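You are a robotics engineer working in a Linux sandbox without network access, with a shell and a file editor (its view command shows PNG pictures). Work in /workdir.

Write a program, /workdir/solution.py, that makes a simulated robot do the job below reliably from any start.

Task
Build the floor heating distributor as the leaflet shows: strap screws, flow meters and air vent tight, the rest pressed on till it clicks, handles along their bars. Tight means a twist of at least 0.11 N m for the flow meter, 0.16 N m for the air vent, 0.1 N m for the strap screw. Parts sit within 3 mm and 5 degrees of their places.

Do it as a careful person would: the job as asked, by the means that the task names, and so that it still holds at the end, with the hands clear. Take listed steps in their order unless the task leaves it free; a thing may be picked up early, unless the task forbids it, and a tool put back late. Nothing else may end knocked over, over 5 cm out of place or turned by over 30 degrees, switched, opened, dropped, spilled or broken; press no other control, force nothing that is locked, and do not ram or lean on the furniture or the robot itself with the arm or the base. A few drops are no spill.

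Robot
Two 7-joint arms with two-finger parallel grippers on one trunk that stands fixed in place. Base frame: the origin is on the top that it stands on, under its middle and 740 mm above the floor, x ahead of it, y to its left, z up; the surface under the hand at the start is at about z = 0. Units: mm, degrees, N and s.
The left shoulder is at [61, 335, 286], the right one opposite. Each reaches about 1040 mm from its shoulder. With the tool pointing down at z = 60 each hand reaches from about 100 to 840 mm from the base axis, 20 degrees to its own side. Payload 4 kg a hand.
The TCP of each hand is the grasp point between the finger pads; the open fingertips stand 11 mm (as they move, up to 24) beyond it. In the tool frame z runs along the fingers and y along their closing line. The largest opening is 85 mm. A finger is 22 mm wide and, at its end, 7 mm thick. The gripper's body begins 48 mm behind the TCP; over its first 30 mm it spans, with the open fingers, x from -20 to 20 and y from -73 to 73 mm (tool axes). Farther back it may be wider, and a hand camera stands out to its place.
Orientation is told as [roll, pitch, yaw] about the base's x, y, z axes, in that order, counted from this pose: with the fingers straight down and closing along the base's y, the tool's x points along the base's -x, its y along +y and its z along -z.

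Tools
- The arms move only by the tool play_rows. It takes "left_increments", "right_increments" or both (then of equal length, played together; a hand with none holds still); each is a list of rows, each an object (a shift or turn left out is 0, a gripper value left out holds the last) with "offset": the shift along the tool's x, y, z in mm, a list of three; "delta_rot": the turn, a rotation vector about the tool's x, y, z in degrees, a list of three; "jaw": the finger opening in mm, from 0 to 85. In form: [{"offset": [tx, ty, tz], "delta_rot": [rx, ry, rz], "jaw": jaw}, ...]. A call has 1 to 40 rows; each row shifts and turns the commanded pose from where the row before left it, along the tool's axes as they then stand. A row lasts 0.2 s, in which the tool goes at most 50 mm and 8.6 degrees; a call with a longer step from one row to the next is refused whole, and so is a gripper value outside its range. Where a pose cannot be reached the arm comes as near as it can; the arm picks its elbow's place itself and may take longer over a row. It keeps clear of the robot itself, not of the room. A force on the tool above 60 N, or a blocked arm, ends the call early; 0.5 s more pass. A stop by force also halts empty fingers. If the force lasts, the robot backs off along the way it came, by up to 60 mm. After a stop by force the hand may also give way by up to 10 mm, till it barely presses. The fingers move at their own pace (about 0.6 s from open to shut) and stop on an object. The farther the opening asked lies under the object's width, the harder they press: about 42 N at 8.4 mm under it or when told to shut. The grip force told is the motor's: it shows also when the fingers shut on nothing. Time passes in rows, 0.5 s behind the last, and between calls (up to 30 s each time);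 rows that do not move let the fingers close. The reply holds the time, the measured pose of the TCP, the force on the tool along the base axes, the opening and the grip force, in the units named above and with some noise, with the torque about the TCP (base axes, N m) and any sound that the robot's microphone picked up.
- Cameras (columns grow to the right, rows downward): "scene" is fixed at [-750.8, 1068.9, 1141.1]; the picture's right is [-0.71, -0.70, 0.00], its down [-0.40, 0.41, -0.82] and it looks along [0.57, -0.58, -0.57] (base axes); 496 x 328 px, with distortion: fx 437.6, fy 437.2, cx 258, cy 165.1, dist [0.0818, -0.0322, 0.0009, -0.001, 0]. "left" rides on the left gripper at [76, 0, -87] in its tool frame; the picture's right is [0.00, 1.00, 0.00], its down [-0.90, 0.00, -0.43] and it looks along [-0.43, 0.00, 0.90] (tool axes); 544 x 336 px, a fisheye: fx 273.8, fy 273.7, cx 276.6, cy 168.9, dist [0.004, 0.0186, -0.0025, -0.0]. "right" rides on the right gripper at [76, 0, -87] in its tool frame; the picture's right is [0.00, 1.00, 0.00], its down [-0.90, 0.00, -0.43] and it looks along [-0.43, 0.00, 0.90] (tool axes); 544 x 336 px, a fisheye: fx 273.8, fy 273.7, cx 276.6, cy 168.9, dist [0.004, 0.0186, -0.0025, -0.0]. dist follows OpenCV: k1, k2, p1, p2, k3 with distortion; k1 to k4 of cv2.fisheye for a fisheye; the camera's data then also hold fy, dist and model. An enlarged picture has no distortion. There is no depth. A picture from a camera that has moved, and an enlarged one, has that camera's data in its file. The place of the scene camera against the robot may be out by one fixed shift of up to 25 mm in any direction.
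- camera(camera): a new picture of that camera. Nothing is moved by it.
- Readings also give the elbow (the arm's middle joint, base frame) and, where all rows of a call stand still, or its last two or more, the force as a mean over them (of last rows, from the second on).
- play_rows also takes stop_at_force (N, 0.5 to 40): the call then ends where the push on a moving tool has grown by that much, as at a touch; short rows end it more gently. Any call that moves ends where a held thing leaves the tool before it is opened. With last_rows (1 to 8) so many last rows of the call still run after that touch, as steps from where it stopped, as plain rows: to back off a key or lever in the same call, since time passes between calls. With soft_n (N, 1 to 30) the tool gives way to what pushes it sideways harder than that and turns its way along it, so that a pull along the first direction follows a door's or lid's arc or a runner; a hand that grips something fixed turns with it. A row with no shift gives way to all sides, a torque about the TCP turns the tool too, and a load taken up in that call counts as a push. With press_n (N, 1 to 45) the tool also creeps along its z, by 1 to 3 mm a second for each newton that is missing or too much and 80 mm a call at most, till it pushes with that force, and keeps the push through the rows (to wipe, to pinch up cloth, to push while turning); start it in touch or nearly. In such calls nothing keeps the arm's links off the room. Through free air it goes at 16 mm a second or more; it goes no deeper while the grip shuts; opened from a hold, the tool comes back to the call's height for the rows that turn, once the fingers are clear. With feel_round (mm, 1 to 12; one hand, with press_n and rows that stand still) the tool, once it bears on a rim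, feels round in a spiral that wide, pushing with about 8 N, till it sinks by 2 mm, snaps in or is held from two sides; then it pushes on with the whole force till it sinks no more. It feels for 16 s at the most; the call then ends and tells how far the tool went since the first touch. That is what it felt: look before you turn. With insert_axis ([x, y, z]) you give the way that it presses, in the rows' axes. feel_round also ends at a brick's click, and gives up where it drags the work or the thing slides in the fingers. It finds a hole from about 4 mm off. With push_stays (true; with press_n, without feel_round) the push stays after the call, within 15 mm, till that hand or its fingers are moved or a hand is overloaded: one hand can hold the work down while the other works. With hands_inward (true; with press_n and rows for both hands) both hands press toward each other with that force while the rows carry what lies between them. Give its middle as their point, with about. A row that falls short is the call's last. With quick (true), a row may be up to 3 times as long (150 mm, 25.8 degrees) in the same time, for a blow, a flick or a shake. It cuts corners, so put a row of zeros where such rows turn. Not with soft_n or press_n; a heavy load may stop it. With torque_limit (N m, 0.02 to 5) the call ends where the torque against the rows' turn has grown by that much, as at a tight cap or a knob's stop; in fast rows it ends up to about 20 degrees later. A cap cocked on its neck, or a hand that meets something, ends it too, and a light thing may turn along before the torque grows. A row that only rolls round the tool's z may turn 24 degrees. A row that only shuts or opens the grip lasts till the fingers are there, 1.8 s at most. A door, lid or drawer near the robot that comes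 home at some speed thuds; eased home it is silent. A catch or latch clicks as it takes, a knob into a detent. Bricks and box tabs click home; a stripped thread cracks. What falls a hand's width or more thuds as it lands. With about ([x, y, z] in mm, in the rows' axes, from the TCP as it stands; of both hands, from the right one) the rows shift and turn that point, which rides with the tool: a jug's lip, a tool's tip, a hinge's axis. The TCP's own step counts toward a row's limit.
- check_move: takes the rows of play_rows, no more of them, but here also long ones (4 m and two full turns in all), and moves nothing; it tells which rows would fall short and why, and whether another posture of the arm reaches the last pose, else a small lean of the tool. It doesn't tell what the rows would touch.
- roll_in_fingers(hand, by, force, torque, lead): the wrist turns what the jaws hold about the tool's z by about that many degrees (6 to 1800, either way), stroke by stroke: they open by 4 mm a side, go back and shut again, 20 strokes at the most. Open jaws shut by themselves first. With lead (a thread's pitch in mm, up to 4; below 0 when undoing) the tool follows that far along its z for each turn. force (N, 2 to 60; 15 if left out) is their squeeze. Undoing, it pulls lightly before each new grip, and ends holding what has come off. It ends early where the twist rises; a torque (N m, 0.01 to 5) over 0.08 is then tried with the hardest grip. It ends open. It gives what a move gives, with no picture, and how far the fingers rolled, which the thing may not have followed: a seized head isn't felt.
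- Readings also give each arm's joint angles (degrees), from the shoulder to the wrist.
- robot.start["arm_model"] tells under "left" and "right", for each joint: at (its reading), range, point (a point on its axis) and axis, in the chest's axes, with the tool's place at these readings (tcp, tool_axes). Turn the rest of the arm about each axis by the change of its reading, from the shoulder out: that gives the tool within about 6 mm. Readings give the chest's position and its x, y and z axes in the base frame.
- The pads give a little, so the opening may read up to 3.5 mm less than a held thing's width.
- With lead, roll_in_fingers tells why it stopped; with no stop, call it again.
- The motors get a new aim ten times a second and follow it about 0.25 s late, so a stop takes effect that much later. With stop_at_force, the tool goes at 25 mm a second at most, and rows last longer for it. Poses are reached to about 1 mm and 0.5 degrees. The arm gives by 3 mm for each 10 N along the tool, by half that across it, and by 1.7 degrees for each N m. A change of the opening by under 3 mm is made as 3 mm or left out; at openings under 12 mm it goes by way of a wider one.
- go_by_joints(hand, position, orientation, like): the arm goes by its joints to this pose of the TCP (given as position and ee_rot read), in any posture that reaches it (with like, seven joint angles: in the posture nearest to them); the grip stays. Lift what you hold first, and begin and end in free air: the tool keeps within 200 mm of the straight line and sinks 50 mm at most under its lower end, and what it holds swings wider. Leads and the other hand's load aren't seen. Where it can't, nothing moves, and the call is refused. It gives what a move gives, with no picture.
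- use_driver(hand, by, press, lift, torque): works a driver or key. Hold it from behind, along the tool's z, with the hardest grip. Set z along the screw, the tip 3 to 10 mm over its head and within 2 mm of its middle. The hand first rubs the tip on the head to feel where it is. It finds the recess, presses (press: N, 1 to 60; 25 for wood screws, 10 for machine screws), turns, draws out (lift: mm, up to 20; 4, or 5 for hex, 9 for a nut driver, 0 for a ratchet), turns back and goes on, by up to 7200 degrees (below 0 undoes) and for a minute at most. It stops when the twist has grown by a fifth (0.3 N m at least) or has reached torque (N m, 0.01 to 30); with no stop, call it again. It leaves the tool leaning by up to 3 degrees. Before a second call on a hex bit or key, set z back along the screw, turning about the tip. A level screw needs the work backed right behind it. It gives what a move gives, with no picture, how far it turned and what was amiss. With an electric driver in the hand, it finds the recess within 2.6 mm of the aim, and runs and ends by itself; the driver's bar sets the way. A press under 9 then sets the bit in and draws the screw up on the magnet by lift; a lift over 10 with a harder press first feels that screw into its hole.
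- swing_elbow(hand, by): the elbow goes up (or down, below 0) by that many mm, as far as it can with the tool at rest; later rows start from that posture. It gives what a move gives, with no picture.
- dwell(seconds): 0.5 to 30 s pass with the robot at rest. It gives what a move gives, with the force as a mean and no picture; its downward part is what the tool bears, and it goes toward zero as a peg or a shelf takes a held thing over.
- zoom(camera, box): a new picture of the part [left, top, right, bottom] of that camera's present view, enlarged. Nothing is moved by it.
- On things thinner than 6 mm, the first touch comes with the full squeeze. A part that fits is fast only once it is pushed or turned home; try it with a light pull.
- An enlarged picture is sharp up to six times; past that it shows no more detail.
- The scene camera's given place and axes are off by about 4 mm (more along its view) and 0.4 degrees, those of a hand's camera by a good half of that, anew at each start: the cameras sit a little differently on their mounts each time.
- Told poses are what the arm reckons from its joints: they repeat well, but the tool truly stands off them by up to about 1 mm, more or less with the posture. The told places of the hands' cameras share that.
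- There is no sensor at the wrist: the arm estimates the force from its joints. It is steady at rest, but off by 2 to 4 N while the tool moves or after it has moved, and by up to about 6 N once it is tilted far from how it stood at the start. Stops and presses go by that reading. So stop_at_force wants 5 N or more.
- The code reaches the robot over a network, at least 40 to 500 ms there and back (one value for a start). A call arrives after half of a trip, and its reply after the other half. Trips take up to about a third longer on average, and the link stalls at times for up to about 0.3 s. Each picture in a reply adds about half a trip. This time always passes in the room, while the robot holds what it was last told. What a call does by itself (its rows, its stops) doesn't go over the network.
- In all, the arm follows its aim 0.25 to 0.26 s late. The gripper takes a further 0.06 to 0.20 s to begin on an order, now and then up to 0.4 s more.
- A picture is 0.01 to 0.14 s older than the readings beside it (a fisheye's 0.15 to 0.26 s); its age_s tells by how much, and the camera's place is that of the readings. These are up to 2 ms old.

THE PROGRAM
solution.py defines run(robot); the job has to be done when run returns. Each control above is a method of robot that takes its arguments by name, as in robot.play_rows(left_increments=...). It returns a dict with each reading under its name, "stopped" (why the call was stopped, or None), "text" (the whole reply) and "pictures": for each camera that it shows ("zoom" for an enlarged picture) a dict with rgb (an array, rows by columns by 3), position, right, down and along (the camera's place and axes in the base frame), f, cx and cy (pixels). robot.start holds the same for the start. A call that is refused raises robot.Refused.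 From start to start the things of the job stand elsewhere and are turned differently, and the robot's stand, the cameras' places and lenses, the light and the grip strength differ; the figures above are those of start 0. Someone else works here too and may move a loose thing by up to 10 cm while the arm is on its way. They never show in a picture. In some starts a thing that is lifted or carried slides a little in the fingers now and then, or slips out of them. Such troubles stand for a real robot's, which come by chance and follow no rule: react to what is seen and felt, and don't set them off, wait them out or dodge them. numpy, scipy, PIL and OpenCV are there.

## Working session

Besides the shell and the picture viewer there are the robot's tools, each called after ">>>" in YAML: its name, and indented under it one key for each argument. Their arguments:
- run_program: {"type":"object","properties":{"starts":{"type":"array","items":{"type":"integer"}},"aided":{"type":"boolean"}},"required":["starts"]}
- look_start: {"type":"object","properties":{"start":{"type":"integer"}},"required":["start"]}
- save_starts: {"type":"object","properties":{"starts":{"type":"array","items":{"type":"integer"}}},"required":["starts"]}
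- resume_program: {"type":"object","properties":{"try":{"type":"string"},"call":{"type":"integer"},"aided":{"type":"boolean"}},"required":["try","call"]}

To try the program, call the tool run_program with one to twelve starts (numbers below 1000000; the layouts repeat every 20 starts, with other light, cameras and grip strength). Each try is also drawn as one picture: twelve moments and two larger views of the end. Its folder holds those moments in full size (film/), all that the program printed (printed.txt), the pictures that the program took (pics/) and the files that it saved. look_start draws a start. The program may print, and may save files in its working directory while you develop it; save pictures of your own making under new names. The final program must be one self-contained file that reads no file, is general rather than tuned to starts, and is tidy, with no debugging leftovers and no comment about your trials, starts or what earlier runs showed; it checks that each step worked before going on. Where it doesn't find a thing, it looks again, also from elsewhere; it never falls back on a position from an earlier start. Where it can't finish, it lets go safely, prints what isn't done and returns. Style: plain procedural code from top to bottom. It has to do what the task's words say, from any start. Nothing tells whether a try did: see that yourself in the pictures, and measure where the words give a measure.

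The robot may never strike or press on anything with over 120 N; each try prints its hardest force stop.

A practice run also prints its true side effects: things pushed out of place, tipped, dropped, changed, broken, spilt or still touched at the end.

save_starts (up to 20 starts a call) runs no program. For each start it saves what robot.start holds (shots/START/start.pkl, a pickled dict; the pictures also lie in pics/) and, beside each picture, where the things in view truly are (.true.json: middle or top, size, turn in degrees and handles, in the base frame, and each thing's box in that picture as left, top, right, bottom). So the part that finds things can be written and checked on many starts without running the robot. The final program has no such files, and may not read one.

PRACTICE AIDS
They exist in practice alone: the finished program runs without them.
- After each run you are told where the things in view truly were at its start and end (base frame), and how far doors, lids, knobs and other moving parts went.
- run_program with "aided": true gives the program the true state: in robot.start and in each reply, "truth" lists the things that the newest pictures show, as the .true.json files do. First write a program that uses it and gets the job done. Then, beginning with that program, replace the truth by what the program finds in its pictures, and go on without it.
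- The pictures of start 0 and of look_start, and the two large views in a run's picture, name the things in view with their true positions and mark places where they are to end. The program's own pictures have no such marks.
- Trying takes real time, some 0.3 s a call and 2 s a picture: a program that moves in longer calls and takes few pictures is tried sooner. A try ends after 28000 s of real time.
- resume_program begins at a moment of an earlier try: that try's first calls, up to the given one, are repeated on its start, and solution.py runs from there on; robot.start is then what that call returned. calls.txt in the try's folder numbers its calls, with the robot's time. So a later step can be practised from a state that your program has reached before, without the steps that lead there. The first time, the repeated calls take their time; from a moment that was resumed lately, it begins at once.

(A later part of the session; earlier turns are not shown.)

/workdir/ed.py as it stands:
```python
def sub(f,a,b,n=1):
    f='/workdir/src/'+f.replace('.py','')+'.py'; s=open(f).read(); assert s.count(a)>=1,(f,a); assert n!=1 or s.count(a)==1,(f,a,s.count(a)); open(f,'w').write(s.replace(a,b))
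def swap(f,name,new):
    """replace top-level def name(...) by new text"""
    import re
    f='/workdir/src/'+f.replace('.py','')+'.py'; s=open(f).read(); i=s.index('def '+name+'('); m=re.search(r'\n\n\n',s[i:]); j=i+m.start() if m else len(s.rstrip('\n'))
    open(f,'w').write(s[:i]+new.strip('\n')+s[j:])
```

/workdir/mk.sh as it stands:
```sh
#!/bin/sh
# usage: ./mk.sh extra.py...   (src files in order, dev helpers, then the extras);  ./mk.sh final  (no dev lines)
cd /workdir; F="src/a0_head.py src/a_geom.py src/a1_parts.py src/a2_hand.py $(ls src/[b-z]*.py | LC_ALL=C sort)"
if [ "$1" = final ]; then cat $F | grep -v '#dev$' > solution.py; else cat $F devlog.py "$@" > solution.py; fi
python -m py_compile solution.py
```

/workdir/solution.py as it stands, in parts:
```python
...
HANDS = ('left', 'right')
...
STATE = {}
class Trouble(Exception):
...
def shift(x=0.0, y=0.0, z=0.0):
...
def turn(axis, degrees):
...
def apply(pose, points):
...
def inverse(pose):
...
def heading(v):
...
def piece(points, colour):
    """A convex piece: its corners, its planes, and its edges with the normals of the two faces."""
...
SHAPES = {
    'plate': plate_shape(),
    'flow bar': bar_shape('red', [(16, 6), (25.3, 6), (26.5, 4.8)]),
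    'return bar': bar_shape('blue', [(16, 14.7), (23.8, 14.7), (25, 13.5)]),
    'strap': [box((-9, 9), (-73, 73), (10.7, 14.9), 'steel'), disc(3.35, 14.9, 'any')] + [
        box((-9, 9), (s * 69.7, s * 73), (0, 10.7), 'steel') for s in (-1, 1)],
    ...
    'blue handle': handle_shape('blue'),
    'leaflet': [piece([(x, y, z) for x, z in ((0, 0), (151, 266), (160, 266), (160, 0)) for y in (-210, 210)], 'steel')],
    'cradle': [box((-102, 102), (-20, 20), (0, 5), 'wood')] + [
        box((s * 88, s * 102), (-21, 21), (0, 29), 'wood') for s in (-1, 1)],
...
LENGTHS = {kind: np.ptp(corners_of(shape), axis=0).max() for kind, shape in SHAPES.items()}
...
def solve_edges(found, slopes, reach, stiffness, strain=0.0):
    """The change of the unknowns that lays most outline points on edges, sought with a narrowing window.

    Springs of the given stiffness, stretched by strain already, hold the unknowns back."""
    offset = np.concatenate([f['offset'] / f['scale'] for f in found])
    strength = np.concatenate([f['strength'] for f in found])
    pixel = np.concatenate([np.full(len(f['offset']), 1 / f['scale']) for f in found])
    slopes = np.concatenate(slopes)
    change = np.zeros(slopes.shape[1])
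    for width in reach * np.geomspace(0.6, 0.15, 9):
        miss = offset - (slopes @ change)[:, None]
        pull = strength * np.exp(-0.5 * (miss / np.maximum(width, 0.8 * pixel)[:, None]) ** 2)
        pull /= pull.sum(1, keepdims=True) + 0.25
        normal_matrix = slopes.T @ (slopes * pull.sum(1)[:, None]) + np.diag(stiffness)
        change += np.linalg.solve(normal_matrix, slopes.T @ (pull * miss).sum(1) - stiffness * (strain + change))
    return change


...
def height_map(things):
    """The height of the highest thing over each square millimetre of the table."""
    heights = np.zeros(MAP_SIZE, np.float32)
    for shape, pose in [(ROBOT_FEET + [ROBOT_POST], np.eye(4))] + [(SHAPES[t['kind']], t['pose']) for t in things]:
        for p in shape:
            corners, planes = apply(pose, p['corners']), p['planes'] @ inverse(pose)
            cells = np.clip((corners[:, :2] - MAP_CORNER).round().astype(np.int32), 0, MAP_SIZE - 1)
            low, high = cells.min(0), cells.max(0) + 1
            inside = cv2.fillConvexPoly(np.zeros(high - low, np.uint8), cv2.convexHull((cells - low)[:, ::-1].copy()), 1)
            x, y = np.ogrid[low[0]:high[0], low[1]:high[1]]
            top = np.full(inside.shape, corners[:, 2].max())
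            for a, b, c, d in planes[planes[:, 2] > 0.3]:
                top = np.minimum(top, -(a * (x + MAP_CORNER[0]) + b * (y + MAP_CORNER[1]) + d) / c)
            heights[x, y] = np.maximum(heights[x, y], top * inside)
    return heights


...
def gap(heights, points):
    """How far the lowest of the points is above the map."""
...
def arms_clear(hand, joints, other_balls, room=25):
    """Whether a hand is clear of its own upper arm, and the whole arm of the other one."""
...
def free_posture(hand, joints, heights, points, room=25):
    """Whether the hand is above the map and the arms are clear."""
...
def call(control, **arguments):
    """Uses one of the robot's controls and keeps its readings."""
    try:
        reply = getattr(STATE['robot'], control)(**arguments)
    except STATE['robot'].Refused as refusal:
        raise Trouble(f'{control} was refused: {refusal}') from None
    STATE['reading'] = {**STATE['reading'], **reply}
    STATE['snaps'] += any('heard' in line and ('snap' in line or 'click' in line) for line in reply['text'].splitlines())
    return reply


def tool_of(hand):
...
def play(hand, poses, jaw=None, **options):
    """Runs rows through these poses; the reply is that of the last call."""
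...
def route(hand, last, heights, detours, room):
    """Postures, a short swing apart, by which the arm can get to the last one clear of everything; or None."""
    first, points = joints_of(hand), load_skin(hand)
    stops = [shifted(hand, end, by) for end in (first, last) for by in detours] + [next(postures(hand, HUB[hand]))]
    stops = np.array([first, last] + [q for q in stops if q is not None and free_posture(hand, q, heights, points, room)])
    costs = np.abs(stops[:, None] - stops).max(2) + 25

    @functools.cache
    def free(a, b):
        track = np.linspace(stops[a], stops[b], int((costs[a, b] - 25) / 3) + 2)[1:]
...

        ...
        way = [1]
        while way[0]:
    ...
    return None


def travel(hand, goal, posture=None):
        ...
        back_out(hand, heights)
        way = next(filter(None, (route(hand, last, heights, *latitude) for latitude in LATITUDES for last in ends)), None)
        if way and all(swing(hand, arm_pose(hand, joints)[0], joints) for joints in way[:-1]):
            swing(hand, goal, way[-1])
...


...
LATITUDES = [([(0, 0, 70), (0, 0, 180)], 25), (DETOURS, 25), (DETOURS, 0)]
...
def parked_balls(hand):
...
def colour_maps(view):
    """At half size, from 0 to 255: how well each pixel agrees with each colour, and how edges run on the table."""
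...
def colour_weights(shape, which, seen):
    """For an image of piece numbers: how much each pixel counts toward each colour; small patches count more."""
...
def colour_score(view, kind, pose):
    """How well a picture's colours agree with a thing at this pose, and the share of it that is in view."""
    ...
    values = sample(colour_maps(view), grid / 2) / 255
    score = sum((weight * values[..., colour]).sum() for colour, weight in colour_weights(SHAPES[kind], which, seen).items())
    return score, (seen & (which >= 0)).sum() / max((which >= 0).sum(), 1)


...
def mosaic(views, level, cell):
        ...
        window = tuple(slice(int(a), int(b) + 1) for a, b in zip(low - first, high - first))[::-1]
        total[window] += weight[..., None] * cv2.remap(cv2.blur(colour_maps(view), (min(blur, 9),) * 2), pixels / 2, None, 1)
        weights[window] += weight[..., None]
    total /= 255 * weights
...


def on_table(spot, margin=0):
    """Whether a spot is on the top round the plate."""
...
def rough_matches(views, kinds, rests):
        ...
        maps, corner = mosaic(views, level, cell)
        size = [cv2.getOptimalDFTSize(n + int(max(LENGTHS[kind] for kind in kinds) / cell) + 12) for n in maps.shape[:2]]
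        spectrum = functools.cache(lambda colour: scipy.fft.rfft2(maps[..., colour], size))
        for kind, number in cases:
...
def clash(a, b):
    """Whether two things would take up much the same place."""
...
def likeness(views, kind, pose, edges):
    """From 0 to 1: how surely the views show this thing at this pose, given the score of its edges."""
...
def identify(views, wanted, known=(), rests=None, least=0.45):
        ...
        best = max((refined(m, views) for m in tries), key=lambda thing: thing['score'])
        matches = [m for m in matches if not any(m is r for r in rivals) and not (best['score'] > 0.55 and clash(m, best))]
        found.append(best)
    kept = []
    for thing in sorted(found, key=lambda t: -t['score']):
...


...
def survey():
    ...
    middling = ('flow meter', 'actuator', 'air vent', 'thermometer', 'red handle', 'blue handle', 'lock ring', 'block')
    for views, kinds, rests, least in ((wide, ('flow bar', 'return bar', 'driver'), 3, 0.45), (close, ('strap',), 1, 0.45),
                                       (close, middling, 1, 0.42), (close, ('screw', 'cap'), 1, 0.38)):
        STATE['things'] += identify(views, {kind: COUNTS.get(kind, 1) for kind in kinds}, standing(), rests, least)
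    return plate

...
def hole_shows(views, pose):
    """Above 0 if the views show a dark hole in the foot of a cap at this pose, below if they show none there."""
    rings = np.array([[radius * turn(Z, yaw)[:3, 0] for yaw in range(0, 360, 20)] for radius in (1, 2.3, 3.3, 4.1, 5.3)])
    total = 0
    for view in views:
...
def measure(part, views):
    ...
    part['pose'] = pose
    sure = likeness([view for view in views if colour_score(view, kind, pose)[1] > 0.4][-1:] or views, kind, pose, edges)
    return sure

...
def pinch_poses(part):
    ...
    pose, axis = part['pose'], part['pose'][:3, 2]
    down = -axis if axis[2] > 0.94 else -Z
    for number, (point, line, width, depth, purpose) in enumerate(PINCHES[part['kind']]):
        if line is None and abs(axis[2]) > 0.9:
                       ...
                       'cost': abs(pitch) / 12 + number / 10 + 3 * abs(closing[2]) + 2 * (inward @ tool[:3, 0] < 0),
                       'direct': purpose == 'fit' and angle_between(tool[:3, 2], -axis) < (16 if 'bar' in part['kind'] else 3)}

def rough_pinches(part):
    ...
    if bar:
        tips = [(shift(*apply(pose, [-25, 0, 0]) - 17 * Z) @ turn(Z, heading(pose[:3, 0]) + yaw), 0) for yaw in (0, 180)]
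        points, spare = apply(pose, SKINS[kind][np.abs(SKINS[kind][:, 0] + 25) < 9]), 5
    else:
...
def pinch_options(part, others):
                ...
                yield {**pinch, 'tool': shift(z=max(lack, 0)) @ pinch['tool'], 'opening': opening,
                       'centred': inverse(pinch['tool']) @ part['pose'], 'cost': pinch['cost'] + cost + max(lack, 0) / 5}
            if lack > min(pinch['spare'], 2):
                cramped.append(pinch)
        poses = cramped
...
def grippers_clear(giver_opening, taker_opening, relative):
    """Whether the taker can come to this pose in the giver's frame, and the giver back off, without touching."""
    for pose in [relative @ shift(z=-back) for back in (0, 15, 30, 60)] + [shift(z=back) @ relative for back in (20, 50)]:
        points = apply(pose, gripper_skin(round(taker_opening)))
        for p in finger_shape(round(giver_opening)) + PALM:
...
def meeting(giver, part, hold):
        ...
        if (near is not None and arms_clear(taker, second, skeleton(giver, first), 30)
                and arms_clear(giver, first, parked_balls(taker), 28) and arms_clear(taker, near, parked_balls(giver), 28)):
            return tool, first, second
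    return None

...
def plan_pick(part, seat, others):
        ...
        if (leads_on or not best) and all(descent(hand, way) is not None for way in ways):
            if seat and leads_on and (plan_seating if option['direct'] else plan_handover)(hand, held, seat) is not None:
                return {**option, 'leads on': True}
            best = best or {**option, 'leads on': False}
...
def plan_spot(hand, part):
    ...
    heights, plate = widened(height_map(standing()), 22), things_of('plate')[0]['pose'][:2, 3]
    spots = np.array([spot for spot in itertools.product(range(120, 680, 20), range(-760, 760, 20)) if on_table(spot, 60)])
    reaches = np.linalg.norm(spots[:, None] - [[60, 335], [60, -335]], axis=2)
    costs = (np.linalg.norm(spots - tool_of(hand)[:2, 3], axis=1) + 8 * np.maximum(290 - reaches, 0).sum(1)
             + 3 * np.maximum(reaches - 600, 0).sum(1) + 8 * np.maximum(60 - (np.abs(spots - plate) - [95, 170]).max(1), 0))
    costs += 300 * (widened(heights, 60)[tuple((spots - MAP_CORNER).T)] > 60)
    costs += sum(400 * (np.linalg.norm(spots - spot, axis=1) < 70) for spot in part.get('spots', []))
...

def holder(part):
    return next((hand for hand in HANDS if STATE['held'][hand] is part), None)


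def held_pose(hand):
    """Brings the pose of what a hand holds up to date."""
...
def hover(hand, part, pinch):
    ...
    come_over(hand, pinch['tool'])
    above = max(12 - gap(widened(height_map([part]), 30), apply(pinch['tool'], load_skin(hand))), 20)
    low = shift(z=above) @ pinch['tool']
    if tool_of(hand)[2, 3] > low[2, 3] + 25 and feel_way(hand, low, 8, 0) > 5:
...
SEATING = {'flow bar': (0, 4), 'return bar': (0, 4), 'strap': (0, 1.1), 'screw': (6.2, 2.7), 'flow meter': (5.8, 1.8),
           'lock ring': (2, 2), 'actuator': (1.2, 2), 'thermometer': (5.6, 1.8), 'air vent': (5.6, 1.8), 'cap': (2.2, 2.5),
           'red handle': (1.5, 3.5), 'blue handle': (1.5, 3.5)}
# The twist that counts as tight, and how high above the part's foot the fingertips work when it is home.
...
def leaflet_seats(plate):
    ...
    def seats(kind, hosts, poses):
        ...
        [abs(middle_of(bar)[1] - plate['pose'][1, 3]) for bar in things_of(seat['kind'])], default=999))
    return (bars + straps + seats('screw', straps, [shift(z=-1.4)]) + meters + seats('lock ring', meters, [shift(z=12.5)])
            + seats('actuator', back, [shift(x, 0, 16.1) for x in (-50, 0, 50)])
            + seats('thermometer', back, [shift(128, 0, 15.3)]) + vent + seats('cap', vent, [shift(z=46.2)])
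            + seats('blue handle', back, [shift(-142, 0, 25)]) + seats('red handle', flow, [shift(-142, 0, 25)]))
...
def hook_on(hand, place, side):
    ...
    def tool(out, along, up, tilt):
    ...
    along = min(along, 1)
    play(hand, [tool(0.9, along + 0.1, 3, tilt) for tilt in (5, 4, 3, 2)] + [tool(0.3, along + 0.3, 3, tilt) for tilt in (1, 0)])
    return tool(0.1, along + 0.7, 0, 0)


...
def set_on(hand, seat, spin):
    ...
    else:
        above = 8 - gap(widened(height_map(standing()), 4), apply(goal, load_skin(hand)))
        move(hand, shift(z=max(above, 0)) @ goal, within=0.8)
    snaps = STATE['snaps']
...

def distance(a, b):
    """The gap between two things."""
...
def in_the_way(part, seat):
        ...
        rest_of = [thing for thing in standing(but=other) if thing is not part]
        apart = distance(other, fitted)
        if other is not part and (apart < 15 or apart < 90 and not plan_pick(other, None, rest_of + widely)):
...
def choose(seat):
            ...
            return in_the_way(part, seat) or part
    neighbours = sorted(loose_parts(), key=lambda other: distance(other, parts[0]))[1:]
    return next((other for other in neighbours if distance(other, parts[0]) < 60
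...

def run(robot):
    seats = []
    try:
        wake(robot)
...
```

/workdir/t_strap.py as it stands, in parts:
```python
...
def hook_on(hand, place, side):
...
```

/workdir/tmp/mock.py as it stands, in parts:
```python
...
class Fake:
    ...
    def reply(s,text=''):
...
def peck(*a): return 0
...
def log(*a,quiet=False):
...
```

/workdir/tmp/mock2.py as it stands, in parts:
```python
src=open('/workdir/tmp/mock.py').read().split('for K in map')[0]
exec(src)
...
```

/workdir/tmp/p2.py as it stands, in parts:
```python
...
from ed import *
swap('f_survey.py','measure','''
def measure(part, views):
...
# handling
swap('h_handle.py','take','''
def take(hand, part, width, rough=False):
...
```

```bash
cd /workdir && grep -n "holder" devlog.py src/*.py | head; cp -r src old/src_050 && cat > tmp/e.py <<'E'
from ed import *
sub('a1_parts', """    'leaflet': [piece([(x, y, z) for x, z in ((0, 0), (151, 266), (160, 266), (160, 0)) for y in (-210, 210)], 'steel')],""",
"""    'leaflet': [piece([(x, y, z) for x, z in ((0, 0), (151, 266), (160, 266), (160, 0)) for y in (-210, 210)],
                      'steel')],""")
sub('d_move', """            inside = cv2.fillConvexPoly(np.zeros(high - low, np.uint8), cv2.convexHull((cells - low)[:, ::-1].copy()), 1)
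""", """            hull = cv2.convexHull((cells - low)[:, ::-1].copy())
            inside = cv2.fillConvexPoly(np.zeros(high - low, np.uint8), hull, 1)
""")
sub('d_move', """    STATE['snaps'] += any('heard' in line and ('snap' in line or 'click' in line) for line in reply['text'].splitlines())
""", """    sounds = [line for line in reply['text'].splitlines() if 'heard' in line]
    STATE['snaps'] += any('snap' in sound or 'click' in sound for sound in sounds)
""")
sub('d_move', """    stops = np.array([first, last] + [q for q in stops if q is not None and free_posture(hand, q, heights, points, room)])
""", """    stops = [q for q in stops if q is not None and free_posture(hand, q, heights, points, room)]
    stops = np.array([first, last] + stops)
""")
sub('d_move', """        way = next(filter(None, (route(hand, last, heights, *latitude) for latitude in LATITUDES for last in ends)), None)
""", """        ways = (route(hand, last, heights, *latitude) for latitude in LATITUDES for last in ends)
        way = next(filter(None, ways), None)
""")
sub('e2_find', """    score = sum((weight * values[..., colour]).sum() for colour, weight in colour_weights(SHAPES[kind], which, seen).items())
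""", """    weights = colour_weights(SHAPES[kind], which, seen)
    score = sum((weight * values[..., colour]).sum() for colour, weight in weights.items())
""")
sub('e2_find', """        total[window] += weight[..., None] * cv2.remap(cv2.blur(colour_maps(view), (min(blur, 9),) * 2), pixels / 2, None, 1)
""", """        maps = cv2.blur(colour_maps(view), (min(blur, 9),) * 2)
        total[window] += weight[..., None] * cv2.remap(maps, pixels / 2, None, cv2.INTER_LINEAR)
""")
sub('e2_find', """        size = [cv2.getOptimalDFTSize(n + int(max(LENGTHS[kind] for kind in kinds) / cell) + 12) for n in maps.shape[:2]]
""", """        border = int(max(LENGTHS[kind] for kind in kinds) / cell) + 12
        size = [cv2.getOptimalDFTSize(n + border) for n in maps.shape[:2]]
""")
sub('e2_find', """        matches = [m for m in matches if not any(m is r for r in rivals) and not (best['score'] > 0.55 and clash(m, best))]
""", """        matches = [m for m in matches
                   if not any(m is rival for rival in rivals) and not (best['score'] > 0.55 and clash(m, best))]
""")
sub('f_survey', """    for views, kinds, rests, least in ((wide, ('flow bar', 'return bar', 'driver'), 3, 0.45), (close, ('strap',), 1, 0.45),
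                                       (close, middling, 1, 0.42), (close, ('screw', 'cap'), 1, 0.38)):
""", """    rounds = ((wide, ('flow bar', 'return bar', 'driver'), 3, 0.45), (close, ('strap',), 1, 0.45),
              (close, middling, 1, 0.42), (close, ('screw', 'cap'), 1, 0.38))
    for views, kinds, rests, least in rounds:
""")
sub('f_survey', """    rings = np.array([[radius * turn(Z, yaw)[:3, 0] for yaw in range(0, 360, 20)] for radius in (1, 2.3, 3.3, 4.1, 5.3)])
""", """    rings = np.multiply.outer([1, 2.3, 3.3, 4.1, 5.3], [turn(Z, yaw)[:3, 0] for yaw in range(0, 360, 20)])
""")
sub('f_survey', """    sure = likeness([view for view in views if colour_score(view, kind, pose)[1] > 0.4][-1:] or views, kind, pose, edges)
    log(""", """    showing = [view for view in views if colour_score(view, kind, pose)[1] > 0.4]
    sure = likeness(showing[-1:] or views, kind, pose, edges)
    log(""")
sub('g_plan', """    down = -axis if axis[2] > 0.94 else -Z
""", """    down, most_lean = -axis if axis[2] > 0.94 else -Z, 16 if 'bar' in part['kind'] else 3
""")
sub('g_plan', """< (16 if 'bar' in part['kind'] else 3)}""", """< most_lean}""")
sub('g_plan', """        tips = [(shift(*apply(pose, [-25, 0, 0]) - 17 * Z) @ turn(Z, heading(pose[:3, 0]) + yaw), 0) for yaw in (0, 180)]
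""", """        underside = shift(*apply(pose, [-25, 0, 0]) - 17 * Z)
        tips = [(underside @ turn(Z, heading(pose[:3, 0]) + yaw), 0) for yaw in (0, 180)]
""")
sub('g_plan', """                       'centred': inverse(pinch['tool']) @ part['pose'], 'cost': pinch['cost'] + cost + max(lack, 0) / 5}
""", """                       'centred': inverse(pinch['tool']) @ part['pose'],
                       'cost': pinch['cost'] + cost + max(lack, 0) / 5}
""")
sub('g_plan', """    for pose in [relative @ shift(z=-back) for back in (0, 15, 30, 60)] + [shift(z=back) @ relative for back in (20, 50)]:
""", """    coming = [relative @ shift(z=-back) for back in (0, 15, 30, 60)]
    for pose in coming + [shift(z=back) @ relative for back in (20, 50)]:
""")
sub('g_plan', """                and arms_clear(giver, first, parked_balls(taker), 28) and arms_clear(taker, near, parked_balls(giver), 28)):
""", """                and arms_clear(giver, first, parked_balls(taker), 28)
                and arms_clear(taker, near, parked_balls(giver), 28)):
""")
sub('g_plan', """            if seat and leads_on and (plan_seating if option['direct'] else plan_handover)(hand, held, seat) is not None:
""", """            plan_next = plan_seating if option['direct'] else plan_handover
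            if seat and leads_on and plan_next(hand, held, seat) is not None:
""")
sub('g_plan', """    spots = np.array([spot for spot in itertools.product(range(120, 680, 20), range(-760, 760, 20)) if on_table(spot, 60)])
""", """    spots = np.array([(x, y) for x in range(120, 680, 20) for y in range(-760, 760, 20) if on_table((x, y), 60)])
""")
sub('g_plan', """    costs = (np.linalg.norm(spots - tool_of(hand)[:2, 3], axis=1) + 8 * np.maximum(290 - reaches, 0).sum(1)
             + 3 * np.maximum(reaches - 600, 0).sum(1) + 8 * np.maximum(60 - (np.abs(spots - plate) - [95, 170]).max(1), 0))
""", """    costs = np.linalg.norm(spots - tool_of(hand)[:2, 3], axis=1)
    costs += 8 * np.maximum(290 - reaches, 0).sum(1) + 3 * np.maximum(reaches - 600, 0).sum(1)
    costs += 8 * np.maximum(60 - (np.abs(spots - plate) - [95, 170]).max(1), 0)
""")
sub('i_fit', """           'lock ring': (2, 2), 'actuator': (1.2, 2), 'thermometer': (5.6, 1.8), 'air vent': (5.6, 1.8), 'cap': (2.2, 2.5),
           'red handle'""", """           'lock ring': (2, 2), 'actuator': (1.2, 2), 'thermometer': (5.6, 1.8), 'air vent': (5.6, 1.8),
           'cap': (2.2, 2.5), 'red handle'""")
sub('i_fit', """    return (bars + straps + seats('screw', straps, [shift(z=-1.4)]) + meters + seats('lock ring', meters, [shift(z=12.5)])
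""", """    return (bars + straps + seats('screw', straps, [shift(z=-1.4)])
            + meters + seats('lock ring', meters, [shift(z=12.5)])
""")
sub('i_fit', """    play(hand, [tool(0.9, along + 0.1, 3, tilt) for tilt in (5, 4, 3, 2)] + [tool(0.3, along + 0.3, 3, tilt) for tilt in (1, 0)])
""", """    play(hand, [tool(0.9, along + 0.1, 3, tilt) for tilt in (5, 4, 3, 2)]
         + [tool(0.3, along + 0.3, 3, tilt) for tilt in (1, 0)])
""")
sub('b_fit', """        miss = offset - (slopes @ change)[:, None]
        pull = strength * np.exp(-0.5 * (miss / np""", """        error = offset - (slopes @ change)[:, None]
        pull = strength * np.exp(-0.5 * (error / np""")
sub('b_fit', "(pull * miss).sum(1)", "(pull * error).sum(1)")
sub('h_handle', """    above = max(12 - gap(""", """    rise = max(12 - gap(""")
sub('h_handle', "low = shift(z=above) @ pinch['tool']", "low = shift(z=rise) @ pinch['tool']")
sub('i_fit', "        above = 8 - gap(", "        rise = 8 - gap(")
sub('i_fit', "shift(z=max(above, 0))", "shift(z=max(rise, 0))")
sub('z_run', "def distance(a, b):", "def clearance(a, b):")
sub('z_run', "apart = distance(other, fitted)", "apart = clearance(other, fitted)")
sub('z_run', "distance(other, parts[0])", "clearance(other, parts[0])", 2)
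sub('h_handle', """def holder(part):
    return next((hand for hand in HANDS if STATE['held'][hand] is part), None)


""", "")
sub('z_run', """def run(robot):
""", """def run(robot):
    \"\"\"Surveys the table, works through the leaflet, and tells what is left undone.\"\"\"
""")
E
PYTHONPATH=/workdir:$PYTHONPATH python tmp/e.py; grep -n "distance(\|holder(" src/*.py devlog.py tmp/mock.py; ./mk.sh final; python tmp/lint.py; awk 'length>120' solution.py; cat tmp/mock.py
```

```text
src/h_handle.py:5:def holder(part):
unused top {'run'}
exec(open('/workdir/dv2.py').read())
import traceback
class Fake:
    class Refused(Exception): pass
    def __init__(s,k):
        s.start=pickle.load(open(f'shots/{k}/start.pkl','rb')); s.t=0; s.n=0; s.w={h:85. for h in HANDS}; s.block={h:0 for h in HANDS}
        s.q={h:np.array(s.start[h+'_joint angles'],float) for h in HANDS}; s.cmd={}; s.low=99
    def reply(s,text=''):
        s.n+=1; r={'stopped':None,'text':text,'time':s.t}
        for h in HANDS:
            p=arm_pose(h,s.q[h])[0]
            r.update({h+'_position':p[:3,3].tolist(),h+'_ee_rot':Rotation.from_matrix((p@DOWN)[:3,:3]).as_euler('xyz',degrees=True).tolist(),h+'_joint angles':s.q[h].tolist(),h+'_grip_width':s.w[h],h+'_ft_force':[0,0,0]})
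        return r
    def play_rows(s,**a):
        for h in HANDS:
            for row in a.get(h+'_increments',[]):
                assert np.linalg.norm(row['offset'])<=50 and np.linalg.norm(row['delta_rot'])<=8.6,row
                s.cmd[h]=s.cmd.get(h,arm_pose(h,s.q[h])[0])@shift(*row['offset'])@turn(row['delta_rot'],1); s.t+=0.2
                q=follow(h,s.q[h],s.cmd[h],12)
                if q is None or joint_room(h,q)<0: print('   LIMIT',h,s.cmd[h][:3,3].round(),[f.name for f in traceback.extract_stack()[-7:-3]])
                else: s.q[h]=q
                if 'jaw' in row: s.w[h]=max(row['jaw'],s.block[h]); s.block[h]*=row['jaw']<=s.block[h]
        s.t+=.5; return s.reply()
    def go_by_joints(s,hand,position,orientation,like):
        g=shift(*position); g[:3,:3]=Rotation.from_euler('xyz',orientation,degrees=True).as_matrix(); g=g@DOWN
        q=follow(hand,np.array(like),g,12); s.t+=1+np.abs(q-s.q[hand]).max()/30; s.q[hand]=q; s.cmd[hand]=g; return s.reply()
    def roll_in_fingers(s,**a): s.t+=50; return s.reply('torque asked for')
def snap(hand,point,size): return {'x':1}
def between_fingers(v): return v
def measure(part,views):
    if rng.random()<NOISE and len(views)==1: part['pose']=shift(*rng.normal(0,1,2))@part['pose']
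    return .9
def is_there(part,views,least): return measure(part,views)>least
def check_hold(hand): held_pose(hand); return True
def measure_hold(*a): return True
def feel_height(*a): pass
def fit(views,shape,pose,*a,**k): return pose,0.9
def peck(*a): return 0
def look_at_seat(*a): pass
def log_call(*a): pass
def search(kind,near=None): raise Trouble(f'no {kind} was found')
_take,_top=take,touch_top
def take(hand,part,width,rough=False): STATE['robot'].block[hand]=width; _take(hand,part,width,rough)
def touch_top(*a): _top(*a); STATE['snaps']+=1; return 0
def log(*a,quiet=False):
    if (a[0] in('aside','trouble') and str(a[1])!='dropped') or VERB: EV.append(' '.join(map(str,a[:2] if a[0]=='aside' and not VERB else a)))
    if a[0]=='pick': PICK.append(a[2][0]+a[5][5:]+('' if a[6] else '!')+('R' if a[7]<0 else ''))
def survey():
    F=pickle.load(open(f'tmp/det_{K}.pkl','rb')); F=[{'kind':t['kind'],'pose':t['pose']} for t in F]
    for kind,pose,t in truth_of(K):
        if kind in COUNTS and not any(f['kind']==kind and np.linalg.norm(middle_of(f)-t['centre'])<20 for f in F): F.append({'kind':kind,'pose':pose})
        if 'bar' in kind:
            for f in F:
                if f['kind']==kind: f['pose']=pose
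    F=[f for f in F if f['kind']!='cradle']; P=[f for f in F if f['kind']=='plate'][0]['pose']; F+=[{'kind':'cradle','pose':P@shift(35,y)} for y in (-235,235)]
    STATE['things']=F
    for f in things_of('strap'): f['pose']=settled(f)
    return things_of('plate')[0]
_lift=lift
def lift(hand):
    part=STATE['held'][hand]
    if rng.random()<DROP and not part.get('dropped'):
        part['dropped']=True; lay=part['pose']; kind=part['kind']; move(hand,shift(z=60)@STATE['aim'][hand]); STATE['robot'].block[hand]=0; STATE['held'][hand]=None
        hm=widened(height_map(standing(but=part)),1); n=rng.integers(len(RESTS[kind]))
        for k in range(200):
            spot=middle_of(part)[:2]+rng.normal(0,25+k,2); pose=rested(kind,turn(Z,rng.uniform(0,360))@RESTS[kind][n][0],*spot); pose=settled({'kind':kind,'pose':pose})
            if on_table(spot,20) and gap(hm,apply(pose,SKINS[kind]))>-0.5: break
        part['pose']=pose; part['tried']=[]; PICK.append('<%s %d>'%(kind,n)); raise Trouble('dropped')
    _lift(hand)
DROP=float(os.environ.get('D',0))
VERB=bool(os.environ.get('V')); NOISE=float(os.environ.get('N',0))
for K in map(int,sys.argv[1:]):
    EV=[];PICK=[]; rng=np.random.default_rng(K+int(os.environ.get('S',0))); parked_balls.cache_clear(); t0=time.process_time(); R=Fake(K)
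    import io,contextlib
    out=io.StringIO()
    with contextlib.redirect_stdout(out): run(R)
    lines=[l for l in out.getvalue().splitlines() if 'trying again' not in l]
    print(K,'t',round(R.t),'calls',R.n,'cpu',round(time.process_time()-t0),'|',' '.join(PICK),'|','; '.join(lines),'\n    ',('\n' if VERB else '; ').join(EV),flush=True)
```

```bash
cd /workdir && grep -c "def holder" src/h_handle.py; python - <<'E'
s=open('/workdir/tmp/mock.py').read()
s=s.replace("def peck(*a): return 0","def peck(*a): return 0\ndef hook_on(hand,place,side): return place@inverse(STATE['held'][hand]['grasp'])")
open('/workdir/tmp/mock.py','w').write(s)
E
./mk.sh; nproc; (python tmp/mock.py 6 & D=0.3 python tmp/mock.py 11 & wait) 2>&1 | tail
```

```text
0
2
6 t 1807 calls 767 cpu 45 | r0 l15 l0! l0 l0 l0 r15! l0! l0 r0 l0 l30! l0 l0 l0 r30 l0 r0 r0 l0 l0 r0 l0 | the distributor is built 
     aside flow meter; aside flow meter; aside lock ring
11 t 2142 calls 946 cpu 54 | l0 r0 r0 r0 r0 <screw 1> l0 r15! r0 r0 l0 l0 l0 <lock ring 1> l0 l15! <lock ring 0> l0 l0 r0 r0 r0 r0 l0 <air vent 2> l0 r0 r30! r0 <blue handle 2> r0 r0! <red handle 1> l42! l0 | the distributor is built 
     aside screw; aside blue handle; aside red handle
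```

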